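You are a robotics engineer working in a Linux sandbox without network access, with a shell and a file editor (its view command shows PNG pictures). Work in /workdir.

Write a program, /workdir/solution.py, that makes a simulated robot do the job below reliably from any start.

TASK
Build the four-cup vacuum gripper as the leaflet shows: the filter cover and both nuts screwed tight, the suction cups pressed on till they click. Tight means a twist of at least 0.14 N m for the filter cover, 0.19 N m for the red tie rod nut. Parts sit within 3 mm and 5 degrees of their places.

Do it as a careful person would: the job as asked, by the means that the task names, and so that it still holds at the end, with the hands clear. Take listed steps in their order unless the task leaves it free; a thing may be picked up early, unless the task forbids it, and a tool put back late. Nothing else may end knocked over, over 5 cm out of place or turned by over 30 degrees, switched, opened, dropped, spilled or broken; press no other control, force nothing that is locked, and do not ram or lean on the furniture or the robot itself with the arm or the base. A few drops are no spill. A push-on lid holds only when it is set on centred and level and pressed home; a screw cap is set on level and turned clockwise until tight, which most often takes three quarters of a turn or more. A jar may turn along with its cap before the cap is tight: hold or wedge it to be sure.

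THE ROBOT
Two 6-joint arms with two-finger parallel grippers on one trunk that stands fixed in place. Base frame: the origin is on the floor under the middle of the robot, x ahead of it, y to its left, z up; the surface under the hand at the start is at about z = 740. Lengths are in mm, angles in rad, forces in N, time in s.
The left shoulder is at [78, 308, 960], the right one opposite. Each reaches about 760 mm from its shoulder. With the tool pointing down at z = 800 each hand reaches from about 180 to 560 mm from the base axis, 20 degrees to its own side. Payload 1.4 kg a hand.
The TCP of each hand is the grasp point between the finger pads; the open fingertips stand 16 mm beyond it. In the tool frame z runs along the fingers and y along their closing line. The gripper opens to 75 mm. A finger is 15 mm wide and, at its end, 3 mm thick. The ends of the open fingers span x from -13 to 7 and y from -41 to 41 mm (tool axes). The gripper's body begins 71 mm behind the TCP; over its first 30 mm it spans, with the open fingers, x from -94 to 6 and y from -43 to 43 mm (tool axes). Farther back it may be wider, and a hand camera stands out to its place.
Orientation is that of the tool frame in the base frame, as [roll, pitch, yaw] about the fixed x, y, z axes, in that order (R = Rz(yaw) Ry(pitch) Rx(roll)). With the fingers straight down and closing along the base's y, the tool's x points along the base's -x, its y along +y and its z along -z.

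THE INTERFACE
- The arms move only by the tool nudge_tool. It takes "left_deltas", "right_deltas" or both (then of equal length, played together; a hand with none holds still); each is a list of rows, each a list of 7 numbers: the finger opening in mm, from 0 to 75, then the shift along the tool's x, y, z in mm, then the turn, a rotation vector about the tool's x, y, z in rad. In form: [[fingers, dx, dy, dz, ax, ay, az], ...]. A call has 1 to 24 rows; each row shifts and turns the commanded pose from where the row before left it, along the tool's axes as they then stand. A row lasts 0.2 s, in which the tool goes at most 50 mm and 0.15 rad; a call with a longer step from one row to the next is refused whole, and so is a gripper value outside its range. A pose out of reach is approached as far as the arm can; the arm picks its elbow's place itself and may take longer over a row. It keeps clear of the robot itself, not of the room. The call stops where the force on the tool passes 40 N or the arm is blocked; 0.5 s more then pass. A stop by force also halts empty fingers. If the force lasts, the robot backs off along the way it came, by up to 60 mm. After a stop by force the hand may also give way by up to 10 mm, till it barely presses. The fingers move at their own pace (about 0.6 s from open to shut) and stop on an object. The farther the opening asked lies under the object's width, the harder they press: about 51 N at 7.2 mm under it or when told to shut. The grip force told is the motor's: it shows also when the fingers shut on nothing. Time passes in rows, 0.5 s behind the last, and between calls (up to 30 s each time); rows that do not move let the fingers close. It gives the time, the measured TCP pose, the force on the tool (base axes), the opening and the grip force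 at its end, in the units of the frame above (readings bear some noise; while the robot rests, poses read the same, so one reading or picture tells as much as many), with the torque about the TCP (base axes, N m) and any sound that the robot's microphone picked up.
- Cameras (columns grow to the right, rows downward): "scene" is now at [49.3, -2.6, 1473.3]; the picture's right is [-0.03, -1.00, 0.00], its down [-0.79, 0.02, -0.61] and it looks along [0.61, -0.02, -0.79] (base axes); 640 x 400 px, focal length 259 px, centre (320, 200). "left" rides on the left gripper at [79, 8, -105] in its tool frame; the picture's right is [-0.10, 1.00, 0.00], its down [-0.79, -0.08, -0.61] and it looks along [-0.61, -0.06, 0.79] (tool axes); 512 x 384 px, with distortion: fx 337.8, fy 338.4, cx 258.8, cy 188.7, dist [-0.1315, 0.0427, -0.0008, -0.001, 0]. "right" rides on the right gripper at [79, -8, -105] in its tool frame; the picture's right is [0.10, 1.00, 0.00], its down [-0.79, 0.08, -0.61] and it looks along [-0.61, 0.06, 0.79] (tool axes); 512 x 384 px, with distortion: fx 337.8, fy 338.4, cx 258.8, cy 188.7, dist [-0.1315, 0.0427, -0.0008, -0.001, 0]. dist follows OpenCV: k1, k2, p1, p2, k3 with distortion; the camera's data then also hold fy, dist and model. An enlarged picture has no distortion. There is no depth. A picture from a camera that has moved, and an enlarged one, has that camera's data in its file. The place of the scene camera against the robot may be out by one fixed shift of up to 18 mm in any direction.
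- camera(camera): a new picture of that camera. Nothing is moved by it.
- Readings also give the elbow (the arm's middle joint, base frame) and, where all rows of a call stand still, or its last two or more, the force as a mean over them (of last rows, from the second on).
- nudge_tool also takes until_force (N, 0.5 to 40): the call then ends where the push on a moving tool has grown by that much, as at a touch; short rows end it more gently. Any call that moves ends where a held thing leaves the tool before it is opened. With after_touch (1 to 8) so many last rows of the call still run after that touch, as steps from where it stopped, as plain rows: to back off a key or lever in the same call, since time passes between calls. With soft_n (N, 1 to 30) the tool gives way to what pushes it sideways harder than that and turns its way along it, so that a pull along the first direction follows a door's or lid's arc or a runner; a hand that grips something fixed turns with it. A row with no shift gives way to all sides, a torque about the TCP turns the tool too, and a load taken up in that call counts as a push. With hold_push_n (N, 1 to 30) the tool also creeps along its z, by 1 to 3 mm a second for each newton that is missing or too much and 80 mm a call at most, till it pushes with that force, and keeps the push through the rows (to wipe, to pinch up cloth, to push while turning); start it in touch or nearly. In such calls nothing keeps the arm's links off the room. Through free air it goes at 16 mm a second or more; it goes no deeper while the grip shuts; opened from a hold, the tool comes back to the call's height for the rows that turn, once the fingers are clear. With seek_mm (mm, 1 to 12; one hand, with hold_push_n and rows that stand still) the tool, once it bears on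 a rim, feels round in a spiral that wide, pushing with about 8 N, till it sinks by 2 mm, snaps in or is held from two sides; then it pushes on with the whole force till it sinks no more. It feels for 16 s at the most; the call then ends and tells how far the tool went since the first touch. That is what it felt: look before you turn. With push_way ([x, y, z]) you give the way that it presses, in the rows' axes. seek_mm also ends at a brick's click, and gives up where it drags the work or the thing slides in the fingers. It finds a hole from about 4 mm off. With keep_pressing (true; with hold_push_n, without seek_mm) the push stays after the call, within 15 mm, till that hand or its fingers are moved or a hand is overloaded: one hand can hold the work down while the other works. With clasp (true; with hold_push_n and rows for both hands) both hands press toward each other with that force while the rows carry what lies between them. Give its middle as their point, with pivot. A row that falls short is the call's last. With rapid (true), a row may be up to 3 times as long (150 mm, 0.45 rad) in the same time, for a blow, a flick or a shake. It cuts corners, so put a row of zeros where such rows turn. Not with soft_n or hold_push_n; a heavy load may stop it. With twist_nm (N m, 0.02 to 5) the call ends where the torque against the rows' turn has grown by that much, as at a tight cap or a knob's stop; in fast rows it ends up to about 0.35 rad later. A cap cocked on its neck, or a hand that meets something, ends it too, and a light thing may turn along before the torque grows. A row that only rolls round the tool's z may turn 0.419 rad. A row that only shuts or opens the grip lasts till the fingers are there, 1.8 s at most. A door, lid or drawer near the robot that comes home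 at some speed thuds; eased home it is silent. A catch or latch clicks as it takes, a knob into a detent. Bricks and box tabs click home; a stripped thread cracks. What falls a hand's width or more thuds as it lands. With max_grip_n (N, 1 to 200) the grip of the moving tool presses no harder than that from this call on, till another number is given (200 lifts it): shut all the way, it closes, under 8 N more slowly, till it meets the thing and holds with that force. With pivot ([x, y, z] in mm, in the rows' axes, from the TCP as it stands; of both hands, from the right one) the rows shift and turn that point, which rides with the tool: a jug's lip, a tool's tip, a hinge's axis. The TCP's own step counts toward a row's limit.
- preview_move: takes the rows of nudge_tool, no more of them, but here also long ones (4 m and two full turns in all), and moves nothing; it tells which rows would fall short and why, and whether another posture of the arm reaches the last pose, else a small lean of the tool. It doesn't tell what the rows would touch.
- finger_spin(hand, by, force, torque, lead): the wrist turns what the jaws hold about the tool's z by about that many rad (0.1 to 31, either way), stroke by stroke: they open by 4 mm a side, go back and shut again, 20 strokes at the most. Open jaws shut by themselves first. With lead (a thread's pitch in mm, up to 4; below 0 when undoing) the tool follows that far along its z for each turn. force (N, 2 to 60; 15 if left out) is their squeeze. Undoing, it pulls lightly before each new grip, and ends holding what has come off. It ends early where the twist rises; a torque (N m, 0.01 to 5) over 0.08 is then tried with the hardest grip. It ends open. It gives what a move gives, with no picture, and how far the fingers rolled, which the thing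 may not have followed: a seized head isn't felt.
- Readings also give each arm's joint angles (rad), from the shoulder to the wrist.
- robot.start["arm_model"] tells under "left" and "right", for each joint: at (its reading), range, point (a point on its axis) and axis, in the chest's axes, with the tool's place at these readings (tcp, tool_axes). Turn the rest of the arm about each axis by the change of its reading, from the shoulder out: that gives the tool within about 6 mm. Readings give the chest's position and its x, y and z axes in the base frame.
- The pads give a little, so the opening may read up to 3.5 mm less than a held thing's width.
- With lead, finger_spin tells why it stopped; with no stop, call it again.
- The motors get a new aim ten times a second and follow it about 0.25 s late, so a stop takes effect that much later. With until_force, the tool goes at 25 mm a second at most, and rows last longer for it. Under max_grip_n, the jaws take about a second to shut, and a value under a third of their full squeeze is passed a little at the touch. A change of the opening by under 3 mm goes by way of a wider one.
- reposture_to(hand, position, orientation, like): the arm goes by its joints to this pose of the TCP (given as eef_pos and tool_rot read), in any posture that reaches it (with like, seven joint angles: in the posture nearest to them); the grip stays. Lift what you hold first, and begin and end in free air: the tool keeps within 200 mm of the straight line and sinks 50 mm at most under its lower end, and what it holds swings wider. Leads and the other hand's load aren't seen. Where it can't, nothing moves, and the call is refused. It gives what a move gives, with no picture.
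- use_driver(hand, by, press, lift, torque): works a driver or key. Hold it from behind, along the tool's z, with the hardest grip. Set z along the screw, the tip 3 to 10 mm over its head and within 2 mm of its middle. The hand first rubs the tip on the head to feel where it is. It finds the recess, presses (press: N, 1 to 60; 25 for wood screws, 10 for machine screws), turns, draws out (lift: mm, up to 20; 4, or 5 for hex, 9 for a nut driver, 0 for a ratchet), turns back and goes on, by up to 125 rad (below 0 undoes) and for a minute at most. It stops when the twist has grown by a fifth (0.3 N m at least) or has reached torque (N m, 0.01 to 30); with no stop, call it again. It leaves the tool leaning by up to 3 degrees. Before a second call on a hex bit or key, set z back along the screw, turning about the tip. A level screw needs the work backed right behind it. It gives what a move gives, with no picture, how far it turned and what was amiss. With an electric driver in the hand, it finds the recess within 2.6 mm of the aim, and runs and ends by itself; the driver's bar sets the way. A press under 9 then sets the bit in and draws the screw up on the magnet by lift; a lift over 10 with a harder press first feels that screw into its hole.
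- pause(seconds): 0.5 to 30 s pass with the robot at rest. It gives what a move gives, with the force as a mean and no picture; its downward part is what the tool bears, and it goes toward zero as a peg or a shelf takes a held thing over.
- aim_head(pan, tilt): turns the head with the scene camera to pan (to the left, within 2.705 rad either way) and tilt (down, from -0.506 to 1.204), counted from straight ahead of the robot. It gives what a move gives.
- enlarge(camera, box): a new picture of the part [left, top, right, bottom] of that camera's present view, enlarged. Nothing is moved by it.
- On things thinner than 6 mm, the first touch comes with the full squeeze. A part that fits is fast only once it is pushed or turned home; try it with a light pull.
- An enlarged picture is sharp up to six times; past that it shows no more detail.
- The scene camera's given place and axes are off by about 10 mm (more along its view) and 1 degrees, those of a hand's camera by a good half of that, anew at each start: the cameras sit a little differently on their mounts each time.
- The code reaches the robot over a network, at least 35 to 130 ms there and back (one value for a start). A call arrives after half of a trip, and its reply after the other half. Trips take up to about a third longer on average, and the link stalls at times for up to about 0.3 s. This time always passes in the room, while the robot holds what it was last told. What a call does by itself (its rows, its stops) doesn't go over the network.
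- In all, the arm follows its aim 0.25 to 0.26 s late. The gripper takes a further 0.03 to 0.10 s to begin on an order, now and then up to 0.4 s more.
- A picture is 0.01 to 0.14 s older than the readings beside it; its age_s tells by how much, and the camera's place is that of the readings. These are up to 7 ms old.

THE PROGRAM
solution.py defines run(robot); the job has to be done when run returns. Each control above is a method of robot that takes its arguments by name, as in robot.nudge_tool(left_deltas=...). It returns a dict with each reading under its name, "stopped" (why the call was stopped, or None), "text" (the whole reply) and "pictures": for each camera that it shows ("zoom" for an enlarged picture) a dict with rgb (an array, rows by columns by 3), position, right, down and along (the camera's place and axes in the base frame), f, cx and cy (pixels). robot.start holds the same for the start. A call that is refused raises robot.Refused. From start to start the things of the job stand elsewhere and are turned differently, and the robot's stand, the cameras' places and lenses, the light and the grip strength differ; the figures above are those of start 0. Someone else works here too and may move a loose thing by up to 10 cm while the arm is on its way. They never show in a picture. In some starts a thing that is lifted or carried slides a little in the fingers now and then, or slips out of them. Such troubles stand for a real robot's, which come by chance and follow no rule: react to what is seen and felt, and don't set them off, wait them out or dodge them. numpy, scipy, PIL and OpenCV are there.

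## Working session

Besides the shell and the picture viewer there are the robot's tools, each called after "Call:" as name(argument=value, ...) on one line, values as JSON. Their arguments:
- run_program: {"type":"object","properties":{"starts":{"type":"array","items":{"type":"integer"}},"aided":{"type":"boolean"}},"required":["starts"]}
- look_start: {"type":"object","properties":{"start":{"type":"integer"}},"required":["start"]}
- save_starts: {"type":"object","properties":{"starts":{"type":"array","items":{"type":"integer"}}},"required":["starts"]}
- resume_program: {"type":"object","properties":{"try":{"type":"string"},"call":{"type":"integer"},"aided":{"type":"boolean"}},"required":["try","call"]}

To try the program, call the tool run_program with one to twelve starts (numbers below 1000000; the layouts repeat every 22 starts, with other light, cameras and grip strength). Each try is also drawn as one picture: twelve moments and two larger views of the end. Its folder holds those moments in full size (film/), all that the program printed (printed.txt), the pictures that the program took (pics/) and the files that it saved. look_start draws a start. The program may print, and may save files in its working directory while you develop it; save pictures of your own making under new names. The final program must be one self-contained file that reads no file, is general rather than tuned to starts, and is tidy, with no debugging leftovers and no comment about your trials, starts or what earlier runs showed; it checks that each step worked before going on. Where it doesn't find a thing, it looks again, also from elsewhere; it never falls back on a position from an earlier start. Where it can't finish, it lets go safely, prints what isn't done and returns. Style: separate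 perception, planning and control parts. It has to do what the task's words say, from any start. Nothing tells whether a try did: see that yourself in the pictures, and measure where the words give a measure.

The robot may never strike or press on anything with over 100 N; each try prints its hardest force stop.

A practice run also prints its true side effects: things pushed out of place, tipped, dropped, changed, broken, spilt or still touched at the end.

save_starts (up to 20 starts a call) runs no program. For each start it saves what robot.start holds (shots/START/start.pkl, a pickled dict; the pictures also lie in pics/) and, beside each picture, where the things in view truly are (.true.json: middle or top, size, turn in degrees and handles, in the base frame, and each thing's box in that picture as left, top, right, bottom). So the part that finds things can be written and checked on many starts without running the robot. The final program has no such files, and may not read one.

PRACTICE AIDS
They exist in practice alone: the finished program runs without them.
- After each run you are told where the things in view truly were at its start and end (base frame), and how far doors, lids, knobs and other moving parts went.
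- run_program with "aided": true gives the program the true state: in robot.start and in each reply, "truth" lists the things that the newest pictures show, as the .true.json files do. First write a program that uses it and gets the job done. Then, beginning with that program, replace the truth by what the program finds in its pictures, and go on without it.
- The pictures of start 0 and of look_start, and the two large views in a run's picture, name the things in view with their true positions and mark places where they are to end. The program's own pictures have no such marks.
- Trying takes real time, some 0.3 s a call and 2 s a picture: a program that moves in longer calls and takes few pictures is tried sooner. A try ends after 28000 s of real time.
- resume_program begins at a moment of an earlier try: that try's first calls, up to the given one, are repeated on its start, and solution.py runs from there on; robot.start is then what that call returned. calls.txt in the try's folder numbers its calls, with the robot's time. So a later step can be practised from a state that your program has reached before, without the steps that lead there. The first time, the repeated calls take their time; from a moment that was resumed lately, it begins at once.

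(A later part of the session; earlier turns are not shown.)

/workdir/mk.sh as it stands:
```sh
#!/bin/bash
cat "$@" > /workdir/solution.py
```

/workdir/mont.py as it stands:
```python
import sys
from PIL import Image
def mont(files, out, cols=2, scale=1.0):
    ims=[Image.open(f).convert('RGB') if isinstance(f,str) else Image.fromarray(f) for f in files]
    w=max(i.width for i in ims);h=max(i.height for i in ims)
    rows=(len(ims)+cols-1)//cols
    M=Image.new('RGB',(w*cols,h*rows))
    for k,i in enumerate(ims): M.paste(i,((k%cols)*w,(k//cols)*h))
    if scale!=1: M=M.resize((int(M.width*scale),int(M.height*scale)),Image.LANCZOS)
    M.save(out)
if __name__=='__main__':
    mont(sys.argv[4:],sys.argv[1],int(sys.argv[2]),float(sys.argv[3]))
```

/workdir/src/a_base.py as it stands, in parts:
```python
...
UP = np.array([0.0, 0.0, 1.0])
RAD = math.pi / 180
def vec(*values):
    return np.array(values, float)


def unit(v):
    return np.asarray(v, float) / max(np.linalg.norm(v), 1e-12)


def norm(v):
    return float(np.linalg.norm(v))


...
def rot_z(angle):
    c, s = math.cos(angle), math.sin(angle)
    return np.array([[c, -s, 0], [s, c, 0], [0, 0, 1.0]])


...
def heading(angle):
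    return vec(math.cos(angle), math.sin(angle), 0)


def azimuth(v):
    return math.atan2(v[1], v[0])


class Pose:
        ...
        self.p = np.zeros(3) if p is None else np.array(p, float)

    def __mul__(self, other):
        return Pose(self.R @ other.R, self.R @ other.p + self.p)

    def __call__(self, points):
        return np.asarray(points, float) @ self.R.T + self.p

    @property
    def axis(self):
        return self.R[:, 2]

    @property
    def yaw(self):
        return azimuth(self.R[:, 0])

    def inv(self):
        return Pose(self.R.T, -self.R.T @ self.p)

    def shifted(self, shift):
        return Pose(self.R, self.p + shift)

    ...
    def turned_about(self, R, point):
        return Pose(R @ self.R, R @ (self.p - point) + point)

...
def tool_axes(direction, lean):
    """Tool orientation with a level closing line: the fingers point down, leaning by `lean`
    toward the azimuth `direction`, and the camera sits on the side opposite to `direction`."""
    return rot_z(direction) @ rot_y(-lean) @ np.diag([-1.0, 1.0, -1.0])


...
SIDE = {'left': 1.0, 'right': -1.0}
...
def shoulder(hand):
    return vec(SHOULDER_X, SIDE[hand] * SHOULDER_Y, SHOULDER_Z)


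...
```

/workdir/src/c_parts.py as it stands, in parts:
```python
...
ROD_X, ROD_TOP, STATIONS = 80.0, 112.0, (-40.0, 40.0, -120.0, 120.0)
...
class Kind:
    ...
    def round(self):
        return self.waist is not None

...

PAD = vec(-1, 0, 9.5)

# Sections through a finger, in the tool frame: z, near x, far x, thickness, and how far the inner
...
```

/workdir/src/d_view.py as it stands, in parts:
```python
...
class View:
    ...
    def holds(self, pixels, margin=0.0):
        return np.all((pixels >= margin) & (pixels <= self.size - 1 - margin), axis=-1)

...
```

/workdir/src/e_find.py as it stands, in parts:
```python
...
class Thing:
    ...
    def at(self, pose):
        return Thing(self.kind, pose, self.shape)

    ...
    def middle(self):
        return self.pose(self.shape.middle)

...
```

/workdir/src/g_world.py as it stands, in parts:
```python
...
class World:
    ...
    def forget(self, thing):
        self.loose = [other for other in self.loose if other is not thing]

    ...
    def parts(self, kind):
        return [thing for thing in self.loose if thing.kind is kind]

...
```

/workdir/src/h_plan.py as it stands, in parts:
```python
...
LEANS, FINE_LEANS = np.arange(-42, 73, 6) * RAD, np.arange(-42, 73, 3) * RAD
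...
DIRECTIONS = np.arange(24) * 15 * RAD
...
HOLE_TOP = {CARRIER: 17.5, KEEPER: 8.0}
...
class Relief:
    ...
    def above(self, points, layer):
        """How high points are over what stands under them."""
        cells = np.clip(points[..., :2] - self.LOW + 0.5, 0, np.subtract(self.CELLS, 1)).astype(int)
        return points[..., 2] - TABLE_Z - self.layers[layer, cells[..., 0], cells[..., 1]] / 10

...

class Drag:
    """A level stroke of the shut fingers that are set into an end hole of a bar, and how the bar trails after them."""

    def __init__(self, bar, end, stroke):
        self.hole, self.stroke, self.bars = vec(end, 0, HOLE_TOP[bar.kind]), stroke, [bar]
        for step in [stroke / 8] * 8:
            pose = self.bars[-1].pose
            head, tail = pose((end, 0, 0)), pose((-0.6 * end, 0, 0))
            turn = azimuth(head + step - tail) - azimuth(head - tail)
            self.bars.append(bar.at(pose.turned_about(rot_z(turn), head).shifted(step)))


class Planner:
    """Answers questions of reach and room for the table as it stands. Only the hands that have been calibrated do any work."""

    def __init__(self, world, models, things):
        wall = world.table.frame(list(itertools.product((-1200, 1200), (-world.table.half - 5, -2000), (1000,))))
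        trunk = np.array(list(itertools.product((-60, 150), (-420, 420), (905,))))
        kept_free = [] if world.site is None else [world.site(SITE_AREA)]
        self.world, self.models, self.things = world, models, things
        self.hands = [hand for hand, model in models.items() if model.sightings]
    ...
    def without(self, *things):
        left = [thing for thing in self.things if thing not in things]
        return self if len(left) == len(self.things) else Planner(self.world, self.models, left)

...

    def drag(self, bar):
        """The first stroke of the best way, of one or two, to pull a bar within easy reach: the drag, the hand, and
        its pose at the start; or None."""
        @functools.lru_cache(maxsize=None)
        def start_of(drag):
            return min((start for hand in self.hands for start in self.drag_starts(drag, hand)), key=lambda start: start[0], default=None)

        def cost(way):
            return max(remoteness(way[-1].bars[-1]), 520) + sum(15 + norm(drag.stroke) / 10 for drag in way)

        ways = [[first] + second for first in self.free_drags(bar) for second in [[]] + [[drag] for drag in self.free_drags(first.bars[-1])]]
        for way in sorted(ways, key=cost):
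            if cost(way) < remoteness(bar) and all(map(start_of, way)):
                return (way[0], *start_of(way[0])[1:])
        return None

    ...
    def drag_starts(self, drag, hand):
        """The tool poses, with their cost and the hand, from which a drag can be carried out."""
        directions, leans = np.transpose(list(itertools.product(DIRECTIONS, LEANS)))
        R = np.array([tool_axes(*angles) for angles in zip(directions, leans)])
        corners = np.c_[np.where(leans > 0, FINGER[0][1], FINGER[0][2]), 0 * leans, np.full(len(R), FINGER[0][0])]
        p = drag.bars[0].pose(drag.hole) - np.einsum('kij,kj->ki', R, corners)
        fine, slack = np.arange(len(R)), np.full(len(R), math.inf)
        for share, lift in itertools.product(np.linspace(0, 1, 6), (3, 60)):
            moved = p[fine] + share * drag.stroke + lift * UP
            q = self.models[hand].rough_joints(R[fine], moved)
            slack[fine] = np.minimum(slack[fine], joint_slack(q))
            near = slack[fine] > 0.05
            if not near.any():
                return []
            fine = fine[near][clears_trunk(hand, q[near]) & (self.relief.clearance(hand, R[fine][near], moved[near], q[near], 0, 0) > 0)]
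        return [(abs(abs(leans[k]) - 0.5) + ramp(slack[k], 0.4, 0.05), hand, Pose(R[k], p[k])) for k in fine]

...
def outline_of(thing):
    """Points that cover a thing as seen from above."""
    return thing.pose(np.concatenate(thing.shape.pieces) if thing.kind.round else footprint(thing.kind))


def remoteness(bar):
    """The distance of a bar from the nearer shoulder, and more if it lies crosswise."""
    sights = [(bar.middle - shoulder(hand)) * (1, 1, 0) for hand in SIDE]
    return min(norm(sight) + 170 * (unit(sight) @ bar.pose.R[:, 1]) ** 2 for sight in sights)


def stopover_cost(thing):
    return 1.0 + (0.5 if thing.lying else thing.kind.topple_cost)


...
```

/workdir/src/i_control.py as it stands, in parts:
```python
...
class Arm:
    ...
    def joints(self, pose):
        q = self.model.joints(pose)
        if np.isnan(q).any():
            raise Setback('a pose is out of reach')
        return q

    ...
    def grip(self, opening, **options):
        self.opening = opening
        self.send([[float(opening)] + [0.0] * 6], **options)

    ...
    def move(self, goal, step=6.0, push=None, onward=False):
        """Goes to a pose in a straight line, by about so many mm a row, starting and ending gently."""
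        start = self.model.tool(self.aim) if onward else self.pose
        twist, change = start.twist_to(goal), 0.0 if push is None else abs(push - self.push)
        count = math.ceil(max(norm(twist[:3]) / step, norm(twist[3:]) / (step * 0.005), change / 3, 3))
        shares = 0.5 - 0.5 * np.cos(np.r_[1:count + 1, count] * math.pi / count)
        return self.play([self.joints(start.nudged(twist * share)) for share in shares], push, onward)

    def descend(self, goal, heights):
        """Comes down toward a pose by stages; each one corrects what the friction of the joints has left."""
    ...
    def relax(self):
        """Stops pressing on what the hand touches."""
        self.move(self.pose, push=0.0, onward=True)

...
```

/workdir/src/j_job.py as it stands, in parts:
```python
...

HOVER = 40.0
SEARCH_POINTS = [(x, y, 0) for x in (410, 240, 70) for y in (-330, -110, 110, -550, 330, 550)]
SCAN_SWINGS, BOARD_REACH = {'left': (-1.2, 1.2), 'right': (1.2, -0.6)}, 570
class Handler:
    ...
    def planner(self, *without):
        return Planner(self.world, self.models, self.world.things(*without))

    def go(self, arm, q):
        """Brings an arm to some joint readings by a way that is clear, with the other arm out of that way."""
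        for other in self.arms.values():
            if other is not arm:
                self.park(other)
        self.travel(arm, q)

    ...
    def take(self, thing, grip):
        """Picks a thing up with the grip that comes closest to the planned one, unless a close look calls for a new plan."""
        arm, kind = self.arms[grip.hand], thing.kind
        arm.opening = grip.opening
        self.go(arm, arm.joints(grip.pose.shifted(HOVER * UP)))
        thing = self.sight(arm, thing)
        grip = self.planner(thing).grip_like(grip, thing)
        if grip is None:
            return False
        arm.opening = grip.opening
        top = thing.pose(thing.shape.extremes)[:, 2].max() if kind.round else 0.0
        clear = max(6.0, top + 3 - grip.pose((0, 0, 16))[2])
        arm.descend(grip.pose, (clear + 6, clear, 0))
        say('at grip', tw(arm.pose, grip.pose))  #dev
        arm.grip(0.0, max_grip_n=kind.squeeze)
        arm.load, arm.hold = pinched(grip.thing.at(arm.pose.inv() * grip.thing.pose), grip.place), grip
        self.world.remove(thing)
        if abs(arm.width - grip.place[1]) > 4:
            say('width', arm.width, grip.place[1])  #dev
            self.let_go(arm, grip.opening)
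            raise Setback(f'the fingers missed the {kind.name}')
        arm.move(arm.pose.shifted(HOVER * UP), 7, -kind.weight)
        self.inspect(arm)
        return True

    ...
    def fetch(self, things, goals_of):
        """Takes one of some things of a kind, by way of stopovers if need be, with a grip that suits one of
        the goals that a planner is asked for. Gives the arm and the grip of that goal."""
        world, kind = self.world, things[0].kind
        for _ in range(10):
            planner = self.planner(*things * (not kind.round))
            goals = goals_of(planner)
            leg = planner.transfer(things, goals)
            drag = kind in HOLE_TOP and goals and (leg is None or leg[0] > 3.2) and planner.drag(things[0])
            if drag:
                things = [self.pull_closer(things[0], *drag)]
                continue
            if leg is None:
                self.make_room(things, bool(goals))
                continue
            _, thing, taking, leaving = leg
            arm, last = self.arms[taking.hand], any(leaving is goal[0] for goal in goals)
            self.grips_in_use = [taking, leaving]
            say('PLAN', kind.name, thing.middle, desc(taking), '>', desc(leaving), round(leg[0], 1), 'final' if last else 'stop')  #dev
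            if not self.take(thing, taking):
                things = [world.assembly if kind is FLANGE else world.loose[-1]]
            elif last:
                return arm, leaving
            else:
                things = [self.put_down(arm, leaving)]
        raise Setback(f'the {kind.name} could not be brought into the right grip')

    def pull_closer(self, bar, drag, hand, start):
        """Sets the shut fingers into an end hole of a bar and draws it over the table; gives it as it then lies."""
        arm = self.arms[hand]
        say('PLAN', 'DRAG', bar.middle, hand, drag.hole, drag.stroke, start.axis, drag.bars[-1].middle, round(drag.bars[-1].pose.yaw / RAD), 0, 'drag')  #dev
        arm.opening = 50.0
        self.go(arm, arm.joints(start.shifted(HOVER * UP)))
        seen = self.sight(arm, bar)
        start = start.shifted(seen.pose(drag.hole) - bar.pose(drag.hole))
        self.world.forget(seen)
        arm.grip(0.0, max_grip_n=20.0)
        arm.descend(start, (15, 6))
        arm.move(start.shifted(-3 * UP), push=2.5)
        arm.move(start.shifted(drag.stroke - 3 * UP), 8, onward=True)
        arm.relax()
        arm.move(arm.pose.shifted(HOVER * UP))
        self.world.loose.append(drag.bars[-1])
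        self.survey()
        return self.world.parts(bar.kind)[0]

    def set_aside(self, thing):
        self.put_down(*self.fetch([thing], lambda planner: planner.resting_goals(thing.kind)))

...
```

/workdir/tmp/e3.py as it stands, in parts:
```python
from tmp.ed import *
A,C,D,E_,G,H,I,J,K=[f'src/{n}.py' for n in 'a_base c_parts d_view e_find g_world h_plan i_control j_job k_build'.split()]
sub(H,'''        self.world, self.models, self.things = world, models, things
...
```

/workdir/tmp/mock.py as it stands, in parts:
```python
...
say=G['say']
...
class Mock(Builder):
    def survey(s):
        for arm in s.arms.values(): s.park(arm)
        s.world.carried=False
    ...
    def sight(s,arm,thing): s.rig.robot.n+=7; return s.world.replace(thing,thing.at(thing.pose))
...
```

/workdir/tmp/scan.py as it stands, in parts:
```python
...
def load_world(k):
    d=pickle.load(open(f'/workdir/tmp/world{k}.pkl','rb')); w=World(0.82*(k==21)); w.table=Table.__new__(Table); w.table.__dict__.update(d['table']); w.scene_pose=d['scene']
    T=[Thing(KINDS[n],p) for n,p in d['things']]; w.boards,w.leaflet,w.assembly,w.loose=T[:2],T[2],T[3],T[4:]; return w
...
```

```bash
cd /workdir && cat > tmp/e4.py <<'E'
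from tmp.ed import *
A,C,D,E_,G,H,I,J,K=[f'src/{n}.py' for n in 'a_base c_parts d_view e_find g_world h_plan i_control j_job k_build'.split()]
cut(H,'class Drag:','class Planner:','''class Drag:
    """A level stroke of the shut fingers, set into an end hole of a bar or on top of a round part, and the stages by which that trails them."""

    def __init__(self, thing, end, stroke):
        self.end, self.stroke, self.stages = end, stroke, [thing]
        for step in [stroke / 8] * 8:
            pose = self.stages[-1].pose
            head, tail = pose((end, 0, 0)), pose((-0.6 * end, 0, 0))
            turn = azimuth(head + step - tail) - azimuth(head - tail) if end else 0.0
            self.stages.append(thing.at(pose.turned_about(rot_z(turn), head).shifted(step)))

    def point_on(self, thing):
        return vec(*thing.middle[:2], thing.top) if thing.kind.round else thing.pose((self.end, 0, HOLE_TOP[thing.kind]))


''')
cut(H,'    def drag(self, bar):','        fine, slack = np.arange','''    def drag(self, thing):
        """The first stroke of the best way, of one or two, to pull a thing within easy reach: the drag, the hand, and
        its pose at the start; or None."""
        @functools.lru_cache(maxsize=None)
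        def start_of(drag):
            return min((start for hand in self.hands for start in self.drag_starts(drag, hand)), key=lambda start: start[0], default=None)

        def cost(way):
            return max(remoteness(way[-1].stages[-1]), 600 if thing.kind.round else 520) + sum(15 + norm(drag.stroke) / 10 for drag in way)

        ways = [[first] for first in self.free_drags(thing)]
        ways += [[first, second] for first, in ways if not thing.kind.round for second in self.free_drags(first.stages[-1])]
        for way in sorted(ways, key=cost):
            if cost(way) < remoteness(thing) and all(map(start_of, way)):
                return (way[0], *start_of(way[0])[1:])
        return None

    def free_drags(self, thing):
        """The drags in which a thing trails behind the fingers, stays on the table and meets nothing."""
        def is_free(drag):
            points = np.array([outline_of(stage)[::3] for stage in drag.stages[1:]])
            return self.world.table.holds(points, 10).all() and self.relief.above(points, -1 if thing.kind.round else 0).min() > -3

        ends = [0.0] if thing.kind.round else STATIONS[2:]
        return filter(is_free, (Drag(thing, end, length * heading(direction)) for end in ends for direction in DIRECTIONS
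                                for length in (70, 120, 170, 220) if end * thing.pose.R[:, 0] @ heading(direction) > -25))

    def drag_starts(self, drag, hand):
        """The tool poses, with their cost and the hand, from which a drag can be carried out. A corner of the fingertips
        goes into a hole; on a round part they lie flat, which reaches farther."""
        rolls = (-math.pi / 2, math.pi / 2) if drag.stages[0].kind.round else (0.0,)
        directions, leans, rolls = np.transpose(list(itertools.product(DIRECTIONS, LEANS, rolls)))
        R = np.array([tool_axes(direction, lean) @ rot_z(roll) for direction, lean, roll in zip(directions, leans, rolls)])
        lowest = FINGERTIP - np.sign(R[:, 2].round(3)) * FINGERTIP_HALF
        p = drag.point_on(drag.stages[0]) - np.einsum('kij,kj->ki', R, lowest)
''')
sub(C,"PAD = vec(-1, 0, 9.5)\n","PAD, FINGERTIP, FINGERTIP_HALF = vec(-1, 0, 9.5), vec(-0.35, 0, 16), vec(6.35, 2.8, 0)\n")
cut(H,'def remoteness(bar):','def stopover_cost','''def remoteness(thing):
    """The distance of a thing from the nearer shoulder, and more for a bar that lies crosswise."""
    sights = [(thing.middle - shoulder(hand)) * (1, 1, 0) for hand in SIDE]
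    return min(norm(sight) + (0 if thing.kind.round else 170 * (unit(sight) @ thing.pose.R[:, 1]) ** 2) for sight in sights)


''')
sub(E_,'''    @property
    def lying(self):''','''    @property
    def top(self):
        return self.pose(self.shape.extremes)[:, 2].max()

    @property
    def lying(self):''')
sub(J,'''        top = thing.pose(thing.shape.extremes)[:, 2].max() if kind.round else 0.0
        clear = max(6.0, top + 3 - grip.pose((0, 0, 16))[2])
''','''        clear = max(6.0, thing.top + 3 - grip.pose(FINGERTIP)[2]) if kind.round else 6.0
''')
sub(J,'''            drag = kind in HOLE_TOP and goals and (leg is None or leg[0] > 3.2) and planner.drag(things[0])
            if drag:
                things = [self.pull_closer(things[0], *drag)]
''','''            nearest = min(things, key=remoteness)
            too_far = remoteness(nearest) > FARTHEST_GRIP if kind.round else kind in HOLE_TOP and (leg is None or leg[0] > 3.2)
            drag = too_far and goals and planner.without(nearest).drag(nearest)
            if drag:
                things = self.pull_closer(nearest, *drag)
''')
sub(J,"HOVER = 40.0\n","HOVER, FARTHEST_GRIP = 40.0, 685.0\n")
cut(J,'    def pull_closer','    def set_aside','''    def pull_closer(self, thing, drag, hand, start):
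        """Draws a thing over the table with the shut fingers; gives the parts of its kind as they then lie."""
        arm = self.arms[hand]
        say('PLAN', 'DRAG', thing.middle, hand, drag.end, drag.stroke, start.axis, drag.stages[-1].middle, round(drag.stages[-1].pose.yaw / RAD), 0, 'drag')  #dev
        arm.opening = 50.0
        self.go(arm, arm.joints(start.shifted(HOVER * UP)))
        seen = self.sight(arm, thing)
        start = start.shifted(drag.point_on(seen) - drag.point_on(thing))
        self.world.forget(seen)
        arm.grip(0.0, max_grip_n=20.0)
        arm.descend(start, (15, 6))
        arm.move(start.shifted(-3 * UP), push=2.5)
        arm.move(start.shifted(drag.stroke - 3 * UP), 8, onward=True)
        arm.relax()
        arm.move(arm.pose.shifted(HOVER * UP))
        self.world.loose.append(drag.stages[-1])
        self.survey()
        return self.world.parts(thing.kind)

''')
E
./py tmp/e4.py; ./py tmp/mock.py 21 4 -v | grep -i "drag\|left\|spring\|cup"; ./py -c "
from dev import *
from tmp.scan import load_world
print([(k,round(max(remoteness(t) for t in load_world(k).loose if t.kind.round))) for k in range(22)])"
```

```text
21 left 0 sim 997 cpu 17 legs 28 maxcost 6.2 | SITE [309.56 469.74 740.  ] 124 ['filter element'] 
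   PLAN spring [420.26 130.05 758.  ] l d0 l0 s0 o34 > l d90 l0 s0 o34 0.0 final 
   PLAN spring [423.27 487.67 750.  ] l d-45 l-6 s-6 o34 > l d-60 l-6 s-6 o34 0.2 final 
   PLAN spring [514.46  20.45 748.7 ] l d-41 l42 s-48 o34 > l d15 l-36 s-36 o28 2.5 stop 
   PLAN spring [-185.  710.  750.] l d30 l0 s0 o34 > l d-90 l0 s0 o34 0.0 final 
   PLAN DRAG [790.68 358.02 748.68] left 0.0 [-115.91  -31.06    0.  ] [ 0.74  0.   -0.67] [674.76 326.96 748.68] -67 0 drag 
   PLAN spring [674.76 326.96 748.68] l d-21 l33 s119 o62 > l d30 l18 s108 o34 6.2 stop 
   PLAN spring [-185.   710.   748.7] l d30 l-30 s60 o34 > l d105 l54 s54 o34 2.0 stop 
   PLAN spring [-125.  690.  750.] l d30 l0 s0 o34 > l d90 l0 s0 o34 0.0 final 
   PLAN suction cup [385.82  80.66 752.51] l d0 l0 s0 o49 > l d90 l0 s0 o49 0.0 final 
   PLAN suction cup [466.19 522.45 752.5 ] l d-75 l-24 s-24 o49 > l d-60 l-24 s-24 o43 1.0 final 
   PLAN suction cup [689.81 140.59 752.49] l d-15 l42 s42 o49 > l d90 l42 s42 o49 1.6 stop 
   PLAN suction cup [455.  470.  752.5] l d-75 l0 s0 o49 > l d105 l0 s0 o49 0.0 final 
   PLAN suction cup [661.19 417.65 752.5 ] l d30 l36 s36 o39 > l d90 l36 s36 o49 2.0 stop 
   PLAN suction cup [455.  470.  752.5] l d-75 l0 s0 o49 > l d150 l0 s0 o49 0.0 final
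4 left 0 sim 1035 cpu 23 legs 31 maxcost 5.4 | SITE [385.72  15.74 740.  ] 80 ['suction cup', 'spacer', 'spring'] 
   PLAN suction cup [387.08 -24.4  752.48] l d0 l0 s0 o49 > l d0 l0 s0 o49 1.0 final 
   PLAN spring [444.66  12.78 750.  ] l d30 l0 s0 o34 > l d0 l0 s0 o34 1.0 final 
   PLAN DRAG [713.26 -25.62 762.  ] right 0.0 [-120.    0.    0.] [ 0.72  0.19 -0.67] [593.26 -25.62 762.  ] 0 0 drag 
   PLAN spring [360. 515. 750.] l d0 l0 s0 o34 > l d-135 l0 s0 o34 0.0 final 
   PLAN spring [ 496.55 -395.94  758.  ] r d0 l0 s0 o34 > r d120 l0 s0 o34 0.0 final 
   PLAN spring [ 355.25 -403.28  750.  ] r d15 l24 s24 o34 > r d60 l24 s24 o34 1.4 final 
   PLAN spring [ 703.85 -351.48  750.  ] r d0 l42 s42 o34 > r d75 l42 s42 o34 1.5 stop 
   PLAN spring [ 365. -190.  750.] r d-45 l0 s0 o34 > r d-60 l0 s0 o34 0.0 final 
   PLAN DRAG [ 736.23 -420.38  755.48] right 0.0 [-49.5  49.5   0. ] [ 0.59  0.   -0.81] [ 686.74 -370.88  755.48] -180 0 drag 
   PLAN suction cup [365.  595.  752.5] l d0 l6 s6 o49 > l d-60 l6 s6 o49 0.1 final 
   PLAN suction cup [ 460.49 -469.41  760.47] r d0 l6 s6 o49 > r d45 l6 s6 o49 0.2 final 
   PLAN suction cup [ 544.62 -588.75  752.46] r d0 l30 s30 o49 > r d60 l30 s30 o49 1.3 final 
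   PLAN suction cup [ 408.51 -230.18  752.48] r d0 l0 s0 o49 > r d-60 l0 s0 o49 0.0 final
[(0, 627), (1, 712), (2, 685), (3, 665), (4, 709), (5, 620), (6, 601), (7, 635), (8, 639), (9, 655), (10, 559), (11, 665), (12, 649), (13, 618), (14, 688), (15, 700), (16, 611), (17, 596), (18, 553), (19, 619), (20, 630), (21, 733)]
```

```bash
cd /workdir && cat > tmp/e5.py <<'E'
from tmp.ed import *
A,C,D,E_,G,H,I,J,K=[f'src/{n}.py' for n in 'a_base c_parts d_view e_find g_world h_plan i_control j_job k_build'.split()]
sub(H,"600 if thing.kind.round else 520)","520)")
sub(J,'''            nearest = min(things, key=remoteness)
            too_far = remoteness(nearest) > FARTHEST_GRIP if kind.round else kind in HOLE_TOP and (leg is None or leg[0] > 3.2)
''','''            nearest, cost = min(things, key=remoteness), leg[0] if leg else math.inf
            too_far = remoteness(nearest) > FAR_REACH and cost > 6 - self.setbacks if kind.round else kind in HOLE_TOP and cost > 3.2
''')
sub(J,"HOVER, FARTHEST_GRIP = 40.0, 685.0","HOVER, FAR_REACH = 40.0, 665.0")
E
./py tmp/e5.py; (./py tmp/mock.py 0 1 2 3 4 5 6 7 8 9 10 -v > tmp/m1.txt 2>&1 &); ./py tmp/mock.py 21 11 12 13 14 15 16 17 18 19 20 -v > tmp/m2.txt 2>&1; sleep 15; cat tmp/m1.txt tmp/m2.txt | grep "^[0-9]\|DRAG\|BAD\|SETB" | cut -c1-190
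```

```text
0 left 0 sim 945 cpu 28 legs 27 maxcost 2.4 | SITE [306.62  16.8  740.  ] 90 ['filter cover', 'spring'] 
1 left 0 sim 1041 cpu 37 legs 29 maxcost 4.1 | SITE [387.45 124.44 740.  ] 80 ['spacer', 'spacer'] 
2 left 0 sim 982 cpu 27 legs 29 maxcost 2.2 | SITE [352.93  33.26 740.  ] 60 ['filter cover'] 
   PLAN DRAG [586.6   62.94 744.07] left 120.0 [-67.61  18.12   0.  ] [ 0.5   0.   -0.87] [556.16  89.19 744.07] 111 0 drag 
3 left 0 sim 915 cpu 33 legs 26 maxcost 2.2 | SITE [379.    54.08 740.  ] 70 ['nut'] 
4 left 0 sim 1022 cpu 30 legs 30 maxcost 5.4 | SITE [385.72  15.74 740.  ] 80 ['suction cup', 'spacer', 'spring'] 
5 left 0 sim 918 cpu 24 legs 25 maxcost 1.8 | SITE [411.12  51.98 740.  ] 90 [] 
6 left 0 sim 906 cpu 29 legs 25 maxcost 3.1 | SITE [437.04 203.44 740.  ] 80 [] 
7 left 0 sim 956 cpu 25 legs 27 maxcost 2.2 | SITE [347.37 128.16 740.  ] 80 [] 
8 left 0 sim 1034 cpu 28 legs 29 maxcost 3.6 | SITE [320.44  54.78 740.  ] 80 ['suction cup', 'suction cup'] 
9 left 0 sim 1035 cpu 30 legs 30 maxcost 3.5 | SITE [359.04  64.6  740.  ] 70 ['filter cover', 'nut'] 
   PLAN DRAG [648.26 269.5  744.07] left -120.0 [ -44.   -164.21    0.  ] [ 0.47 -0.47 -0.74] [622.6  104.05 744.07] 82 0 drag 
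   PLAN DRAG [622.6  104.05 744.07] right -120.0 [-120.    0.    0.] [ 0.51  0.29 -0.81] [562.28  77.38 744.07] 50 0 drag 
10 left 0 sim 885 cpu 20 legs 24 maxcost 1.0 | SITE [395.35 183.88 740.  ] 100 [] 
21 left 0 sim 997 cpu 19 legs 28 maxcost 6.2 | SITE [309.56 469.74 740.  ] 124 ['filter element'] 
   PLAN DRAG [790.68 358.02 748.68] left 0.0 [-115.91  -31.06    0.  ] [ 0.74  0.   -0.67] [674.76 326.96 748.68] -67 0 drag 
11 left 0 sim 939 cpu 39 legs 27 maxcost 2.6 | SITE [321.85 114.2  740.  ] 80 ['suction cup'] 
12 left 0 sim 1031 cpu 32 legs 29 maxcost 2.3 | SITE [362.42 126.03 740.  ] 70 [] 
13 left 0 sim 997 cpu 31 legs 28 maxcost 3.8 | SITE [315.15  75.79 740.  ] 70 ['spacer'] 
14 left 0 sim 960 cpu 28 legs 27 maxcost 3.2 | SITE [379.61 -91.88 740.  ] 120 ['suction cup'] 
   PLAN DRAG [666.32  92.38 744.09] left -120.0 [-120.    0.    0.] [ 0.57 -0.57 -0.59] [614.46  76.05 744.09] 60 0 drag 
   PLAN DRAG [614.46  76.05 744.09] left -120.0 [-190.53  110.      0.  ] [ 0.25 -0.43 -0.87] [482.42  95.59 744.09] 6 0 drag 
15 left 0 sim 1125 cpu 39 legs 32 maxcost 3.8 | SITE [396.69  89.46 740.  ] 60 ['suction cup', 'filter cover', 'spacer'] 
16 left 0 sim 1075 cpu 33 legs 30 maxcost 3.5 | SITE [397.74 154.71 740.  ] 90 [] 
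17 left 0 sim 912 cpu 23 legs 25 maxcost 2.5 | SITE [384.75 -31.68 740.  ] 110 ['spacer'] 
18 left 0 sim 961 cpu 28 legs 26 maxcost 2.5 | SITE [353.95  94.01 740.  ] 80 ['filter cover'] 
19 left 0 sim 958 cpu 26 legs 28 maxcost 2.4 | SITE [440.12 197.6  740.  ] 100 [] 
20 left 0 sim 1063 cpu 31 legs 31 maxcost 4.2 | SITE [426.92 158.28 740.  ] 90 [] 
```

```bash
cd /workdir && ./mk.sh src/*.py exp/hooks.py && rm -rf tmp/src_031 && cp -r src tmp/src_031 && python3 -m py_compile solution.py && echo ok
```

```text
ok
```

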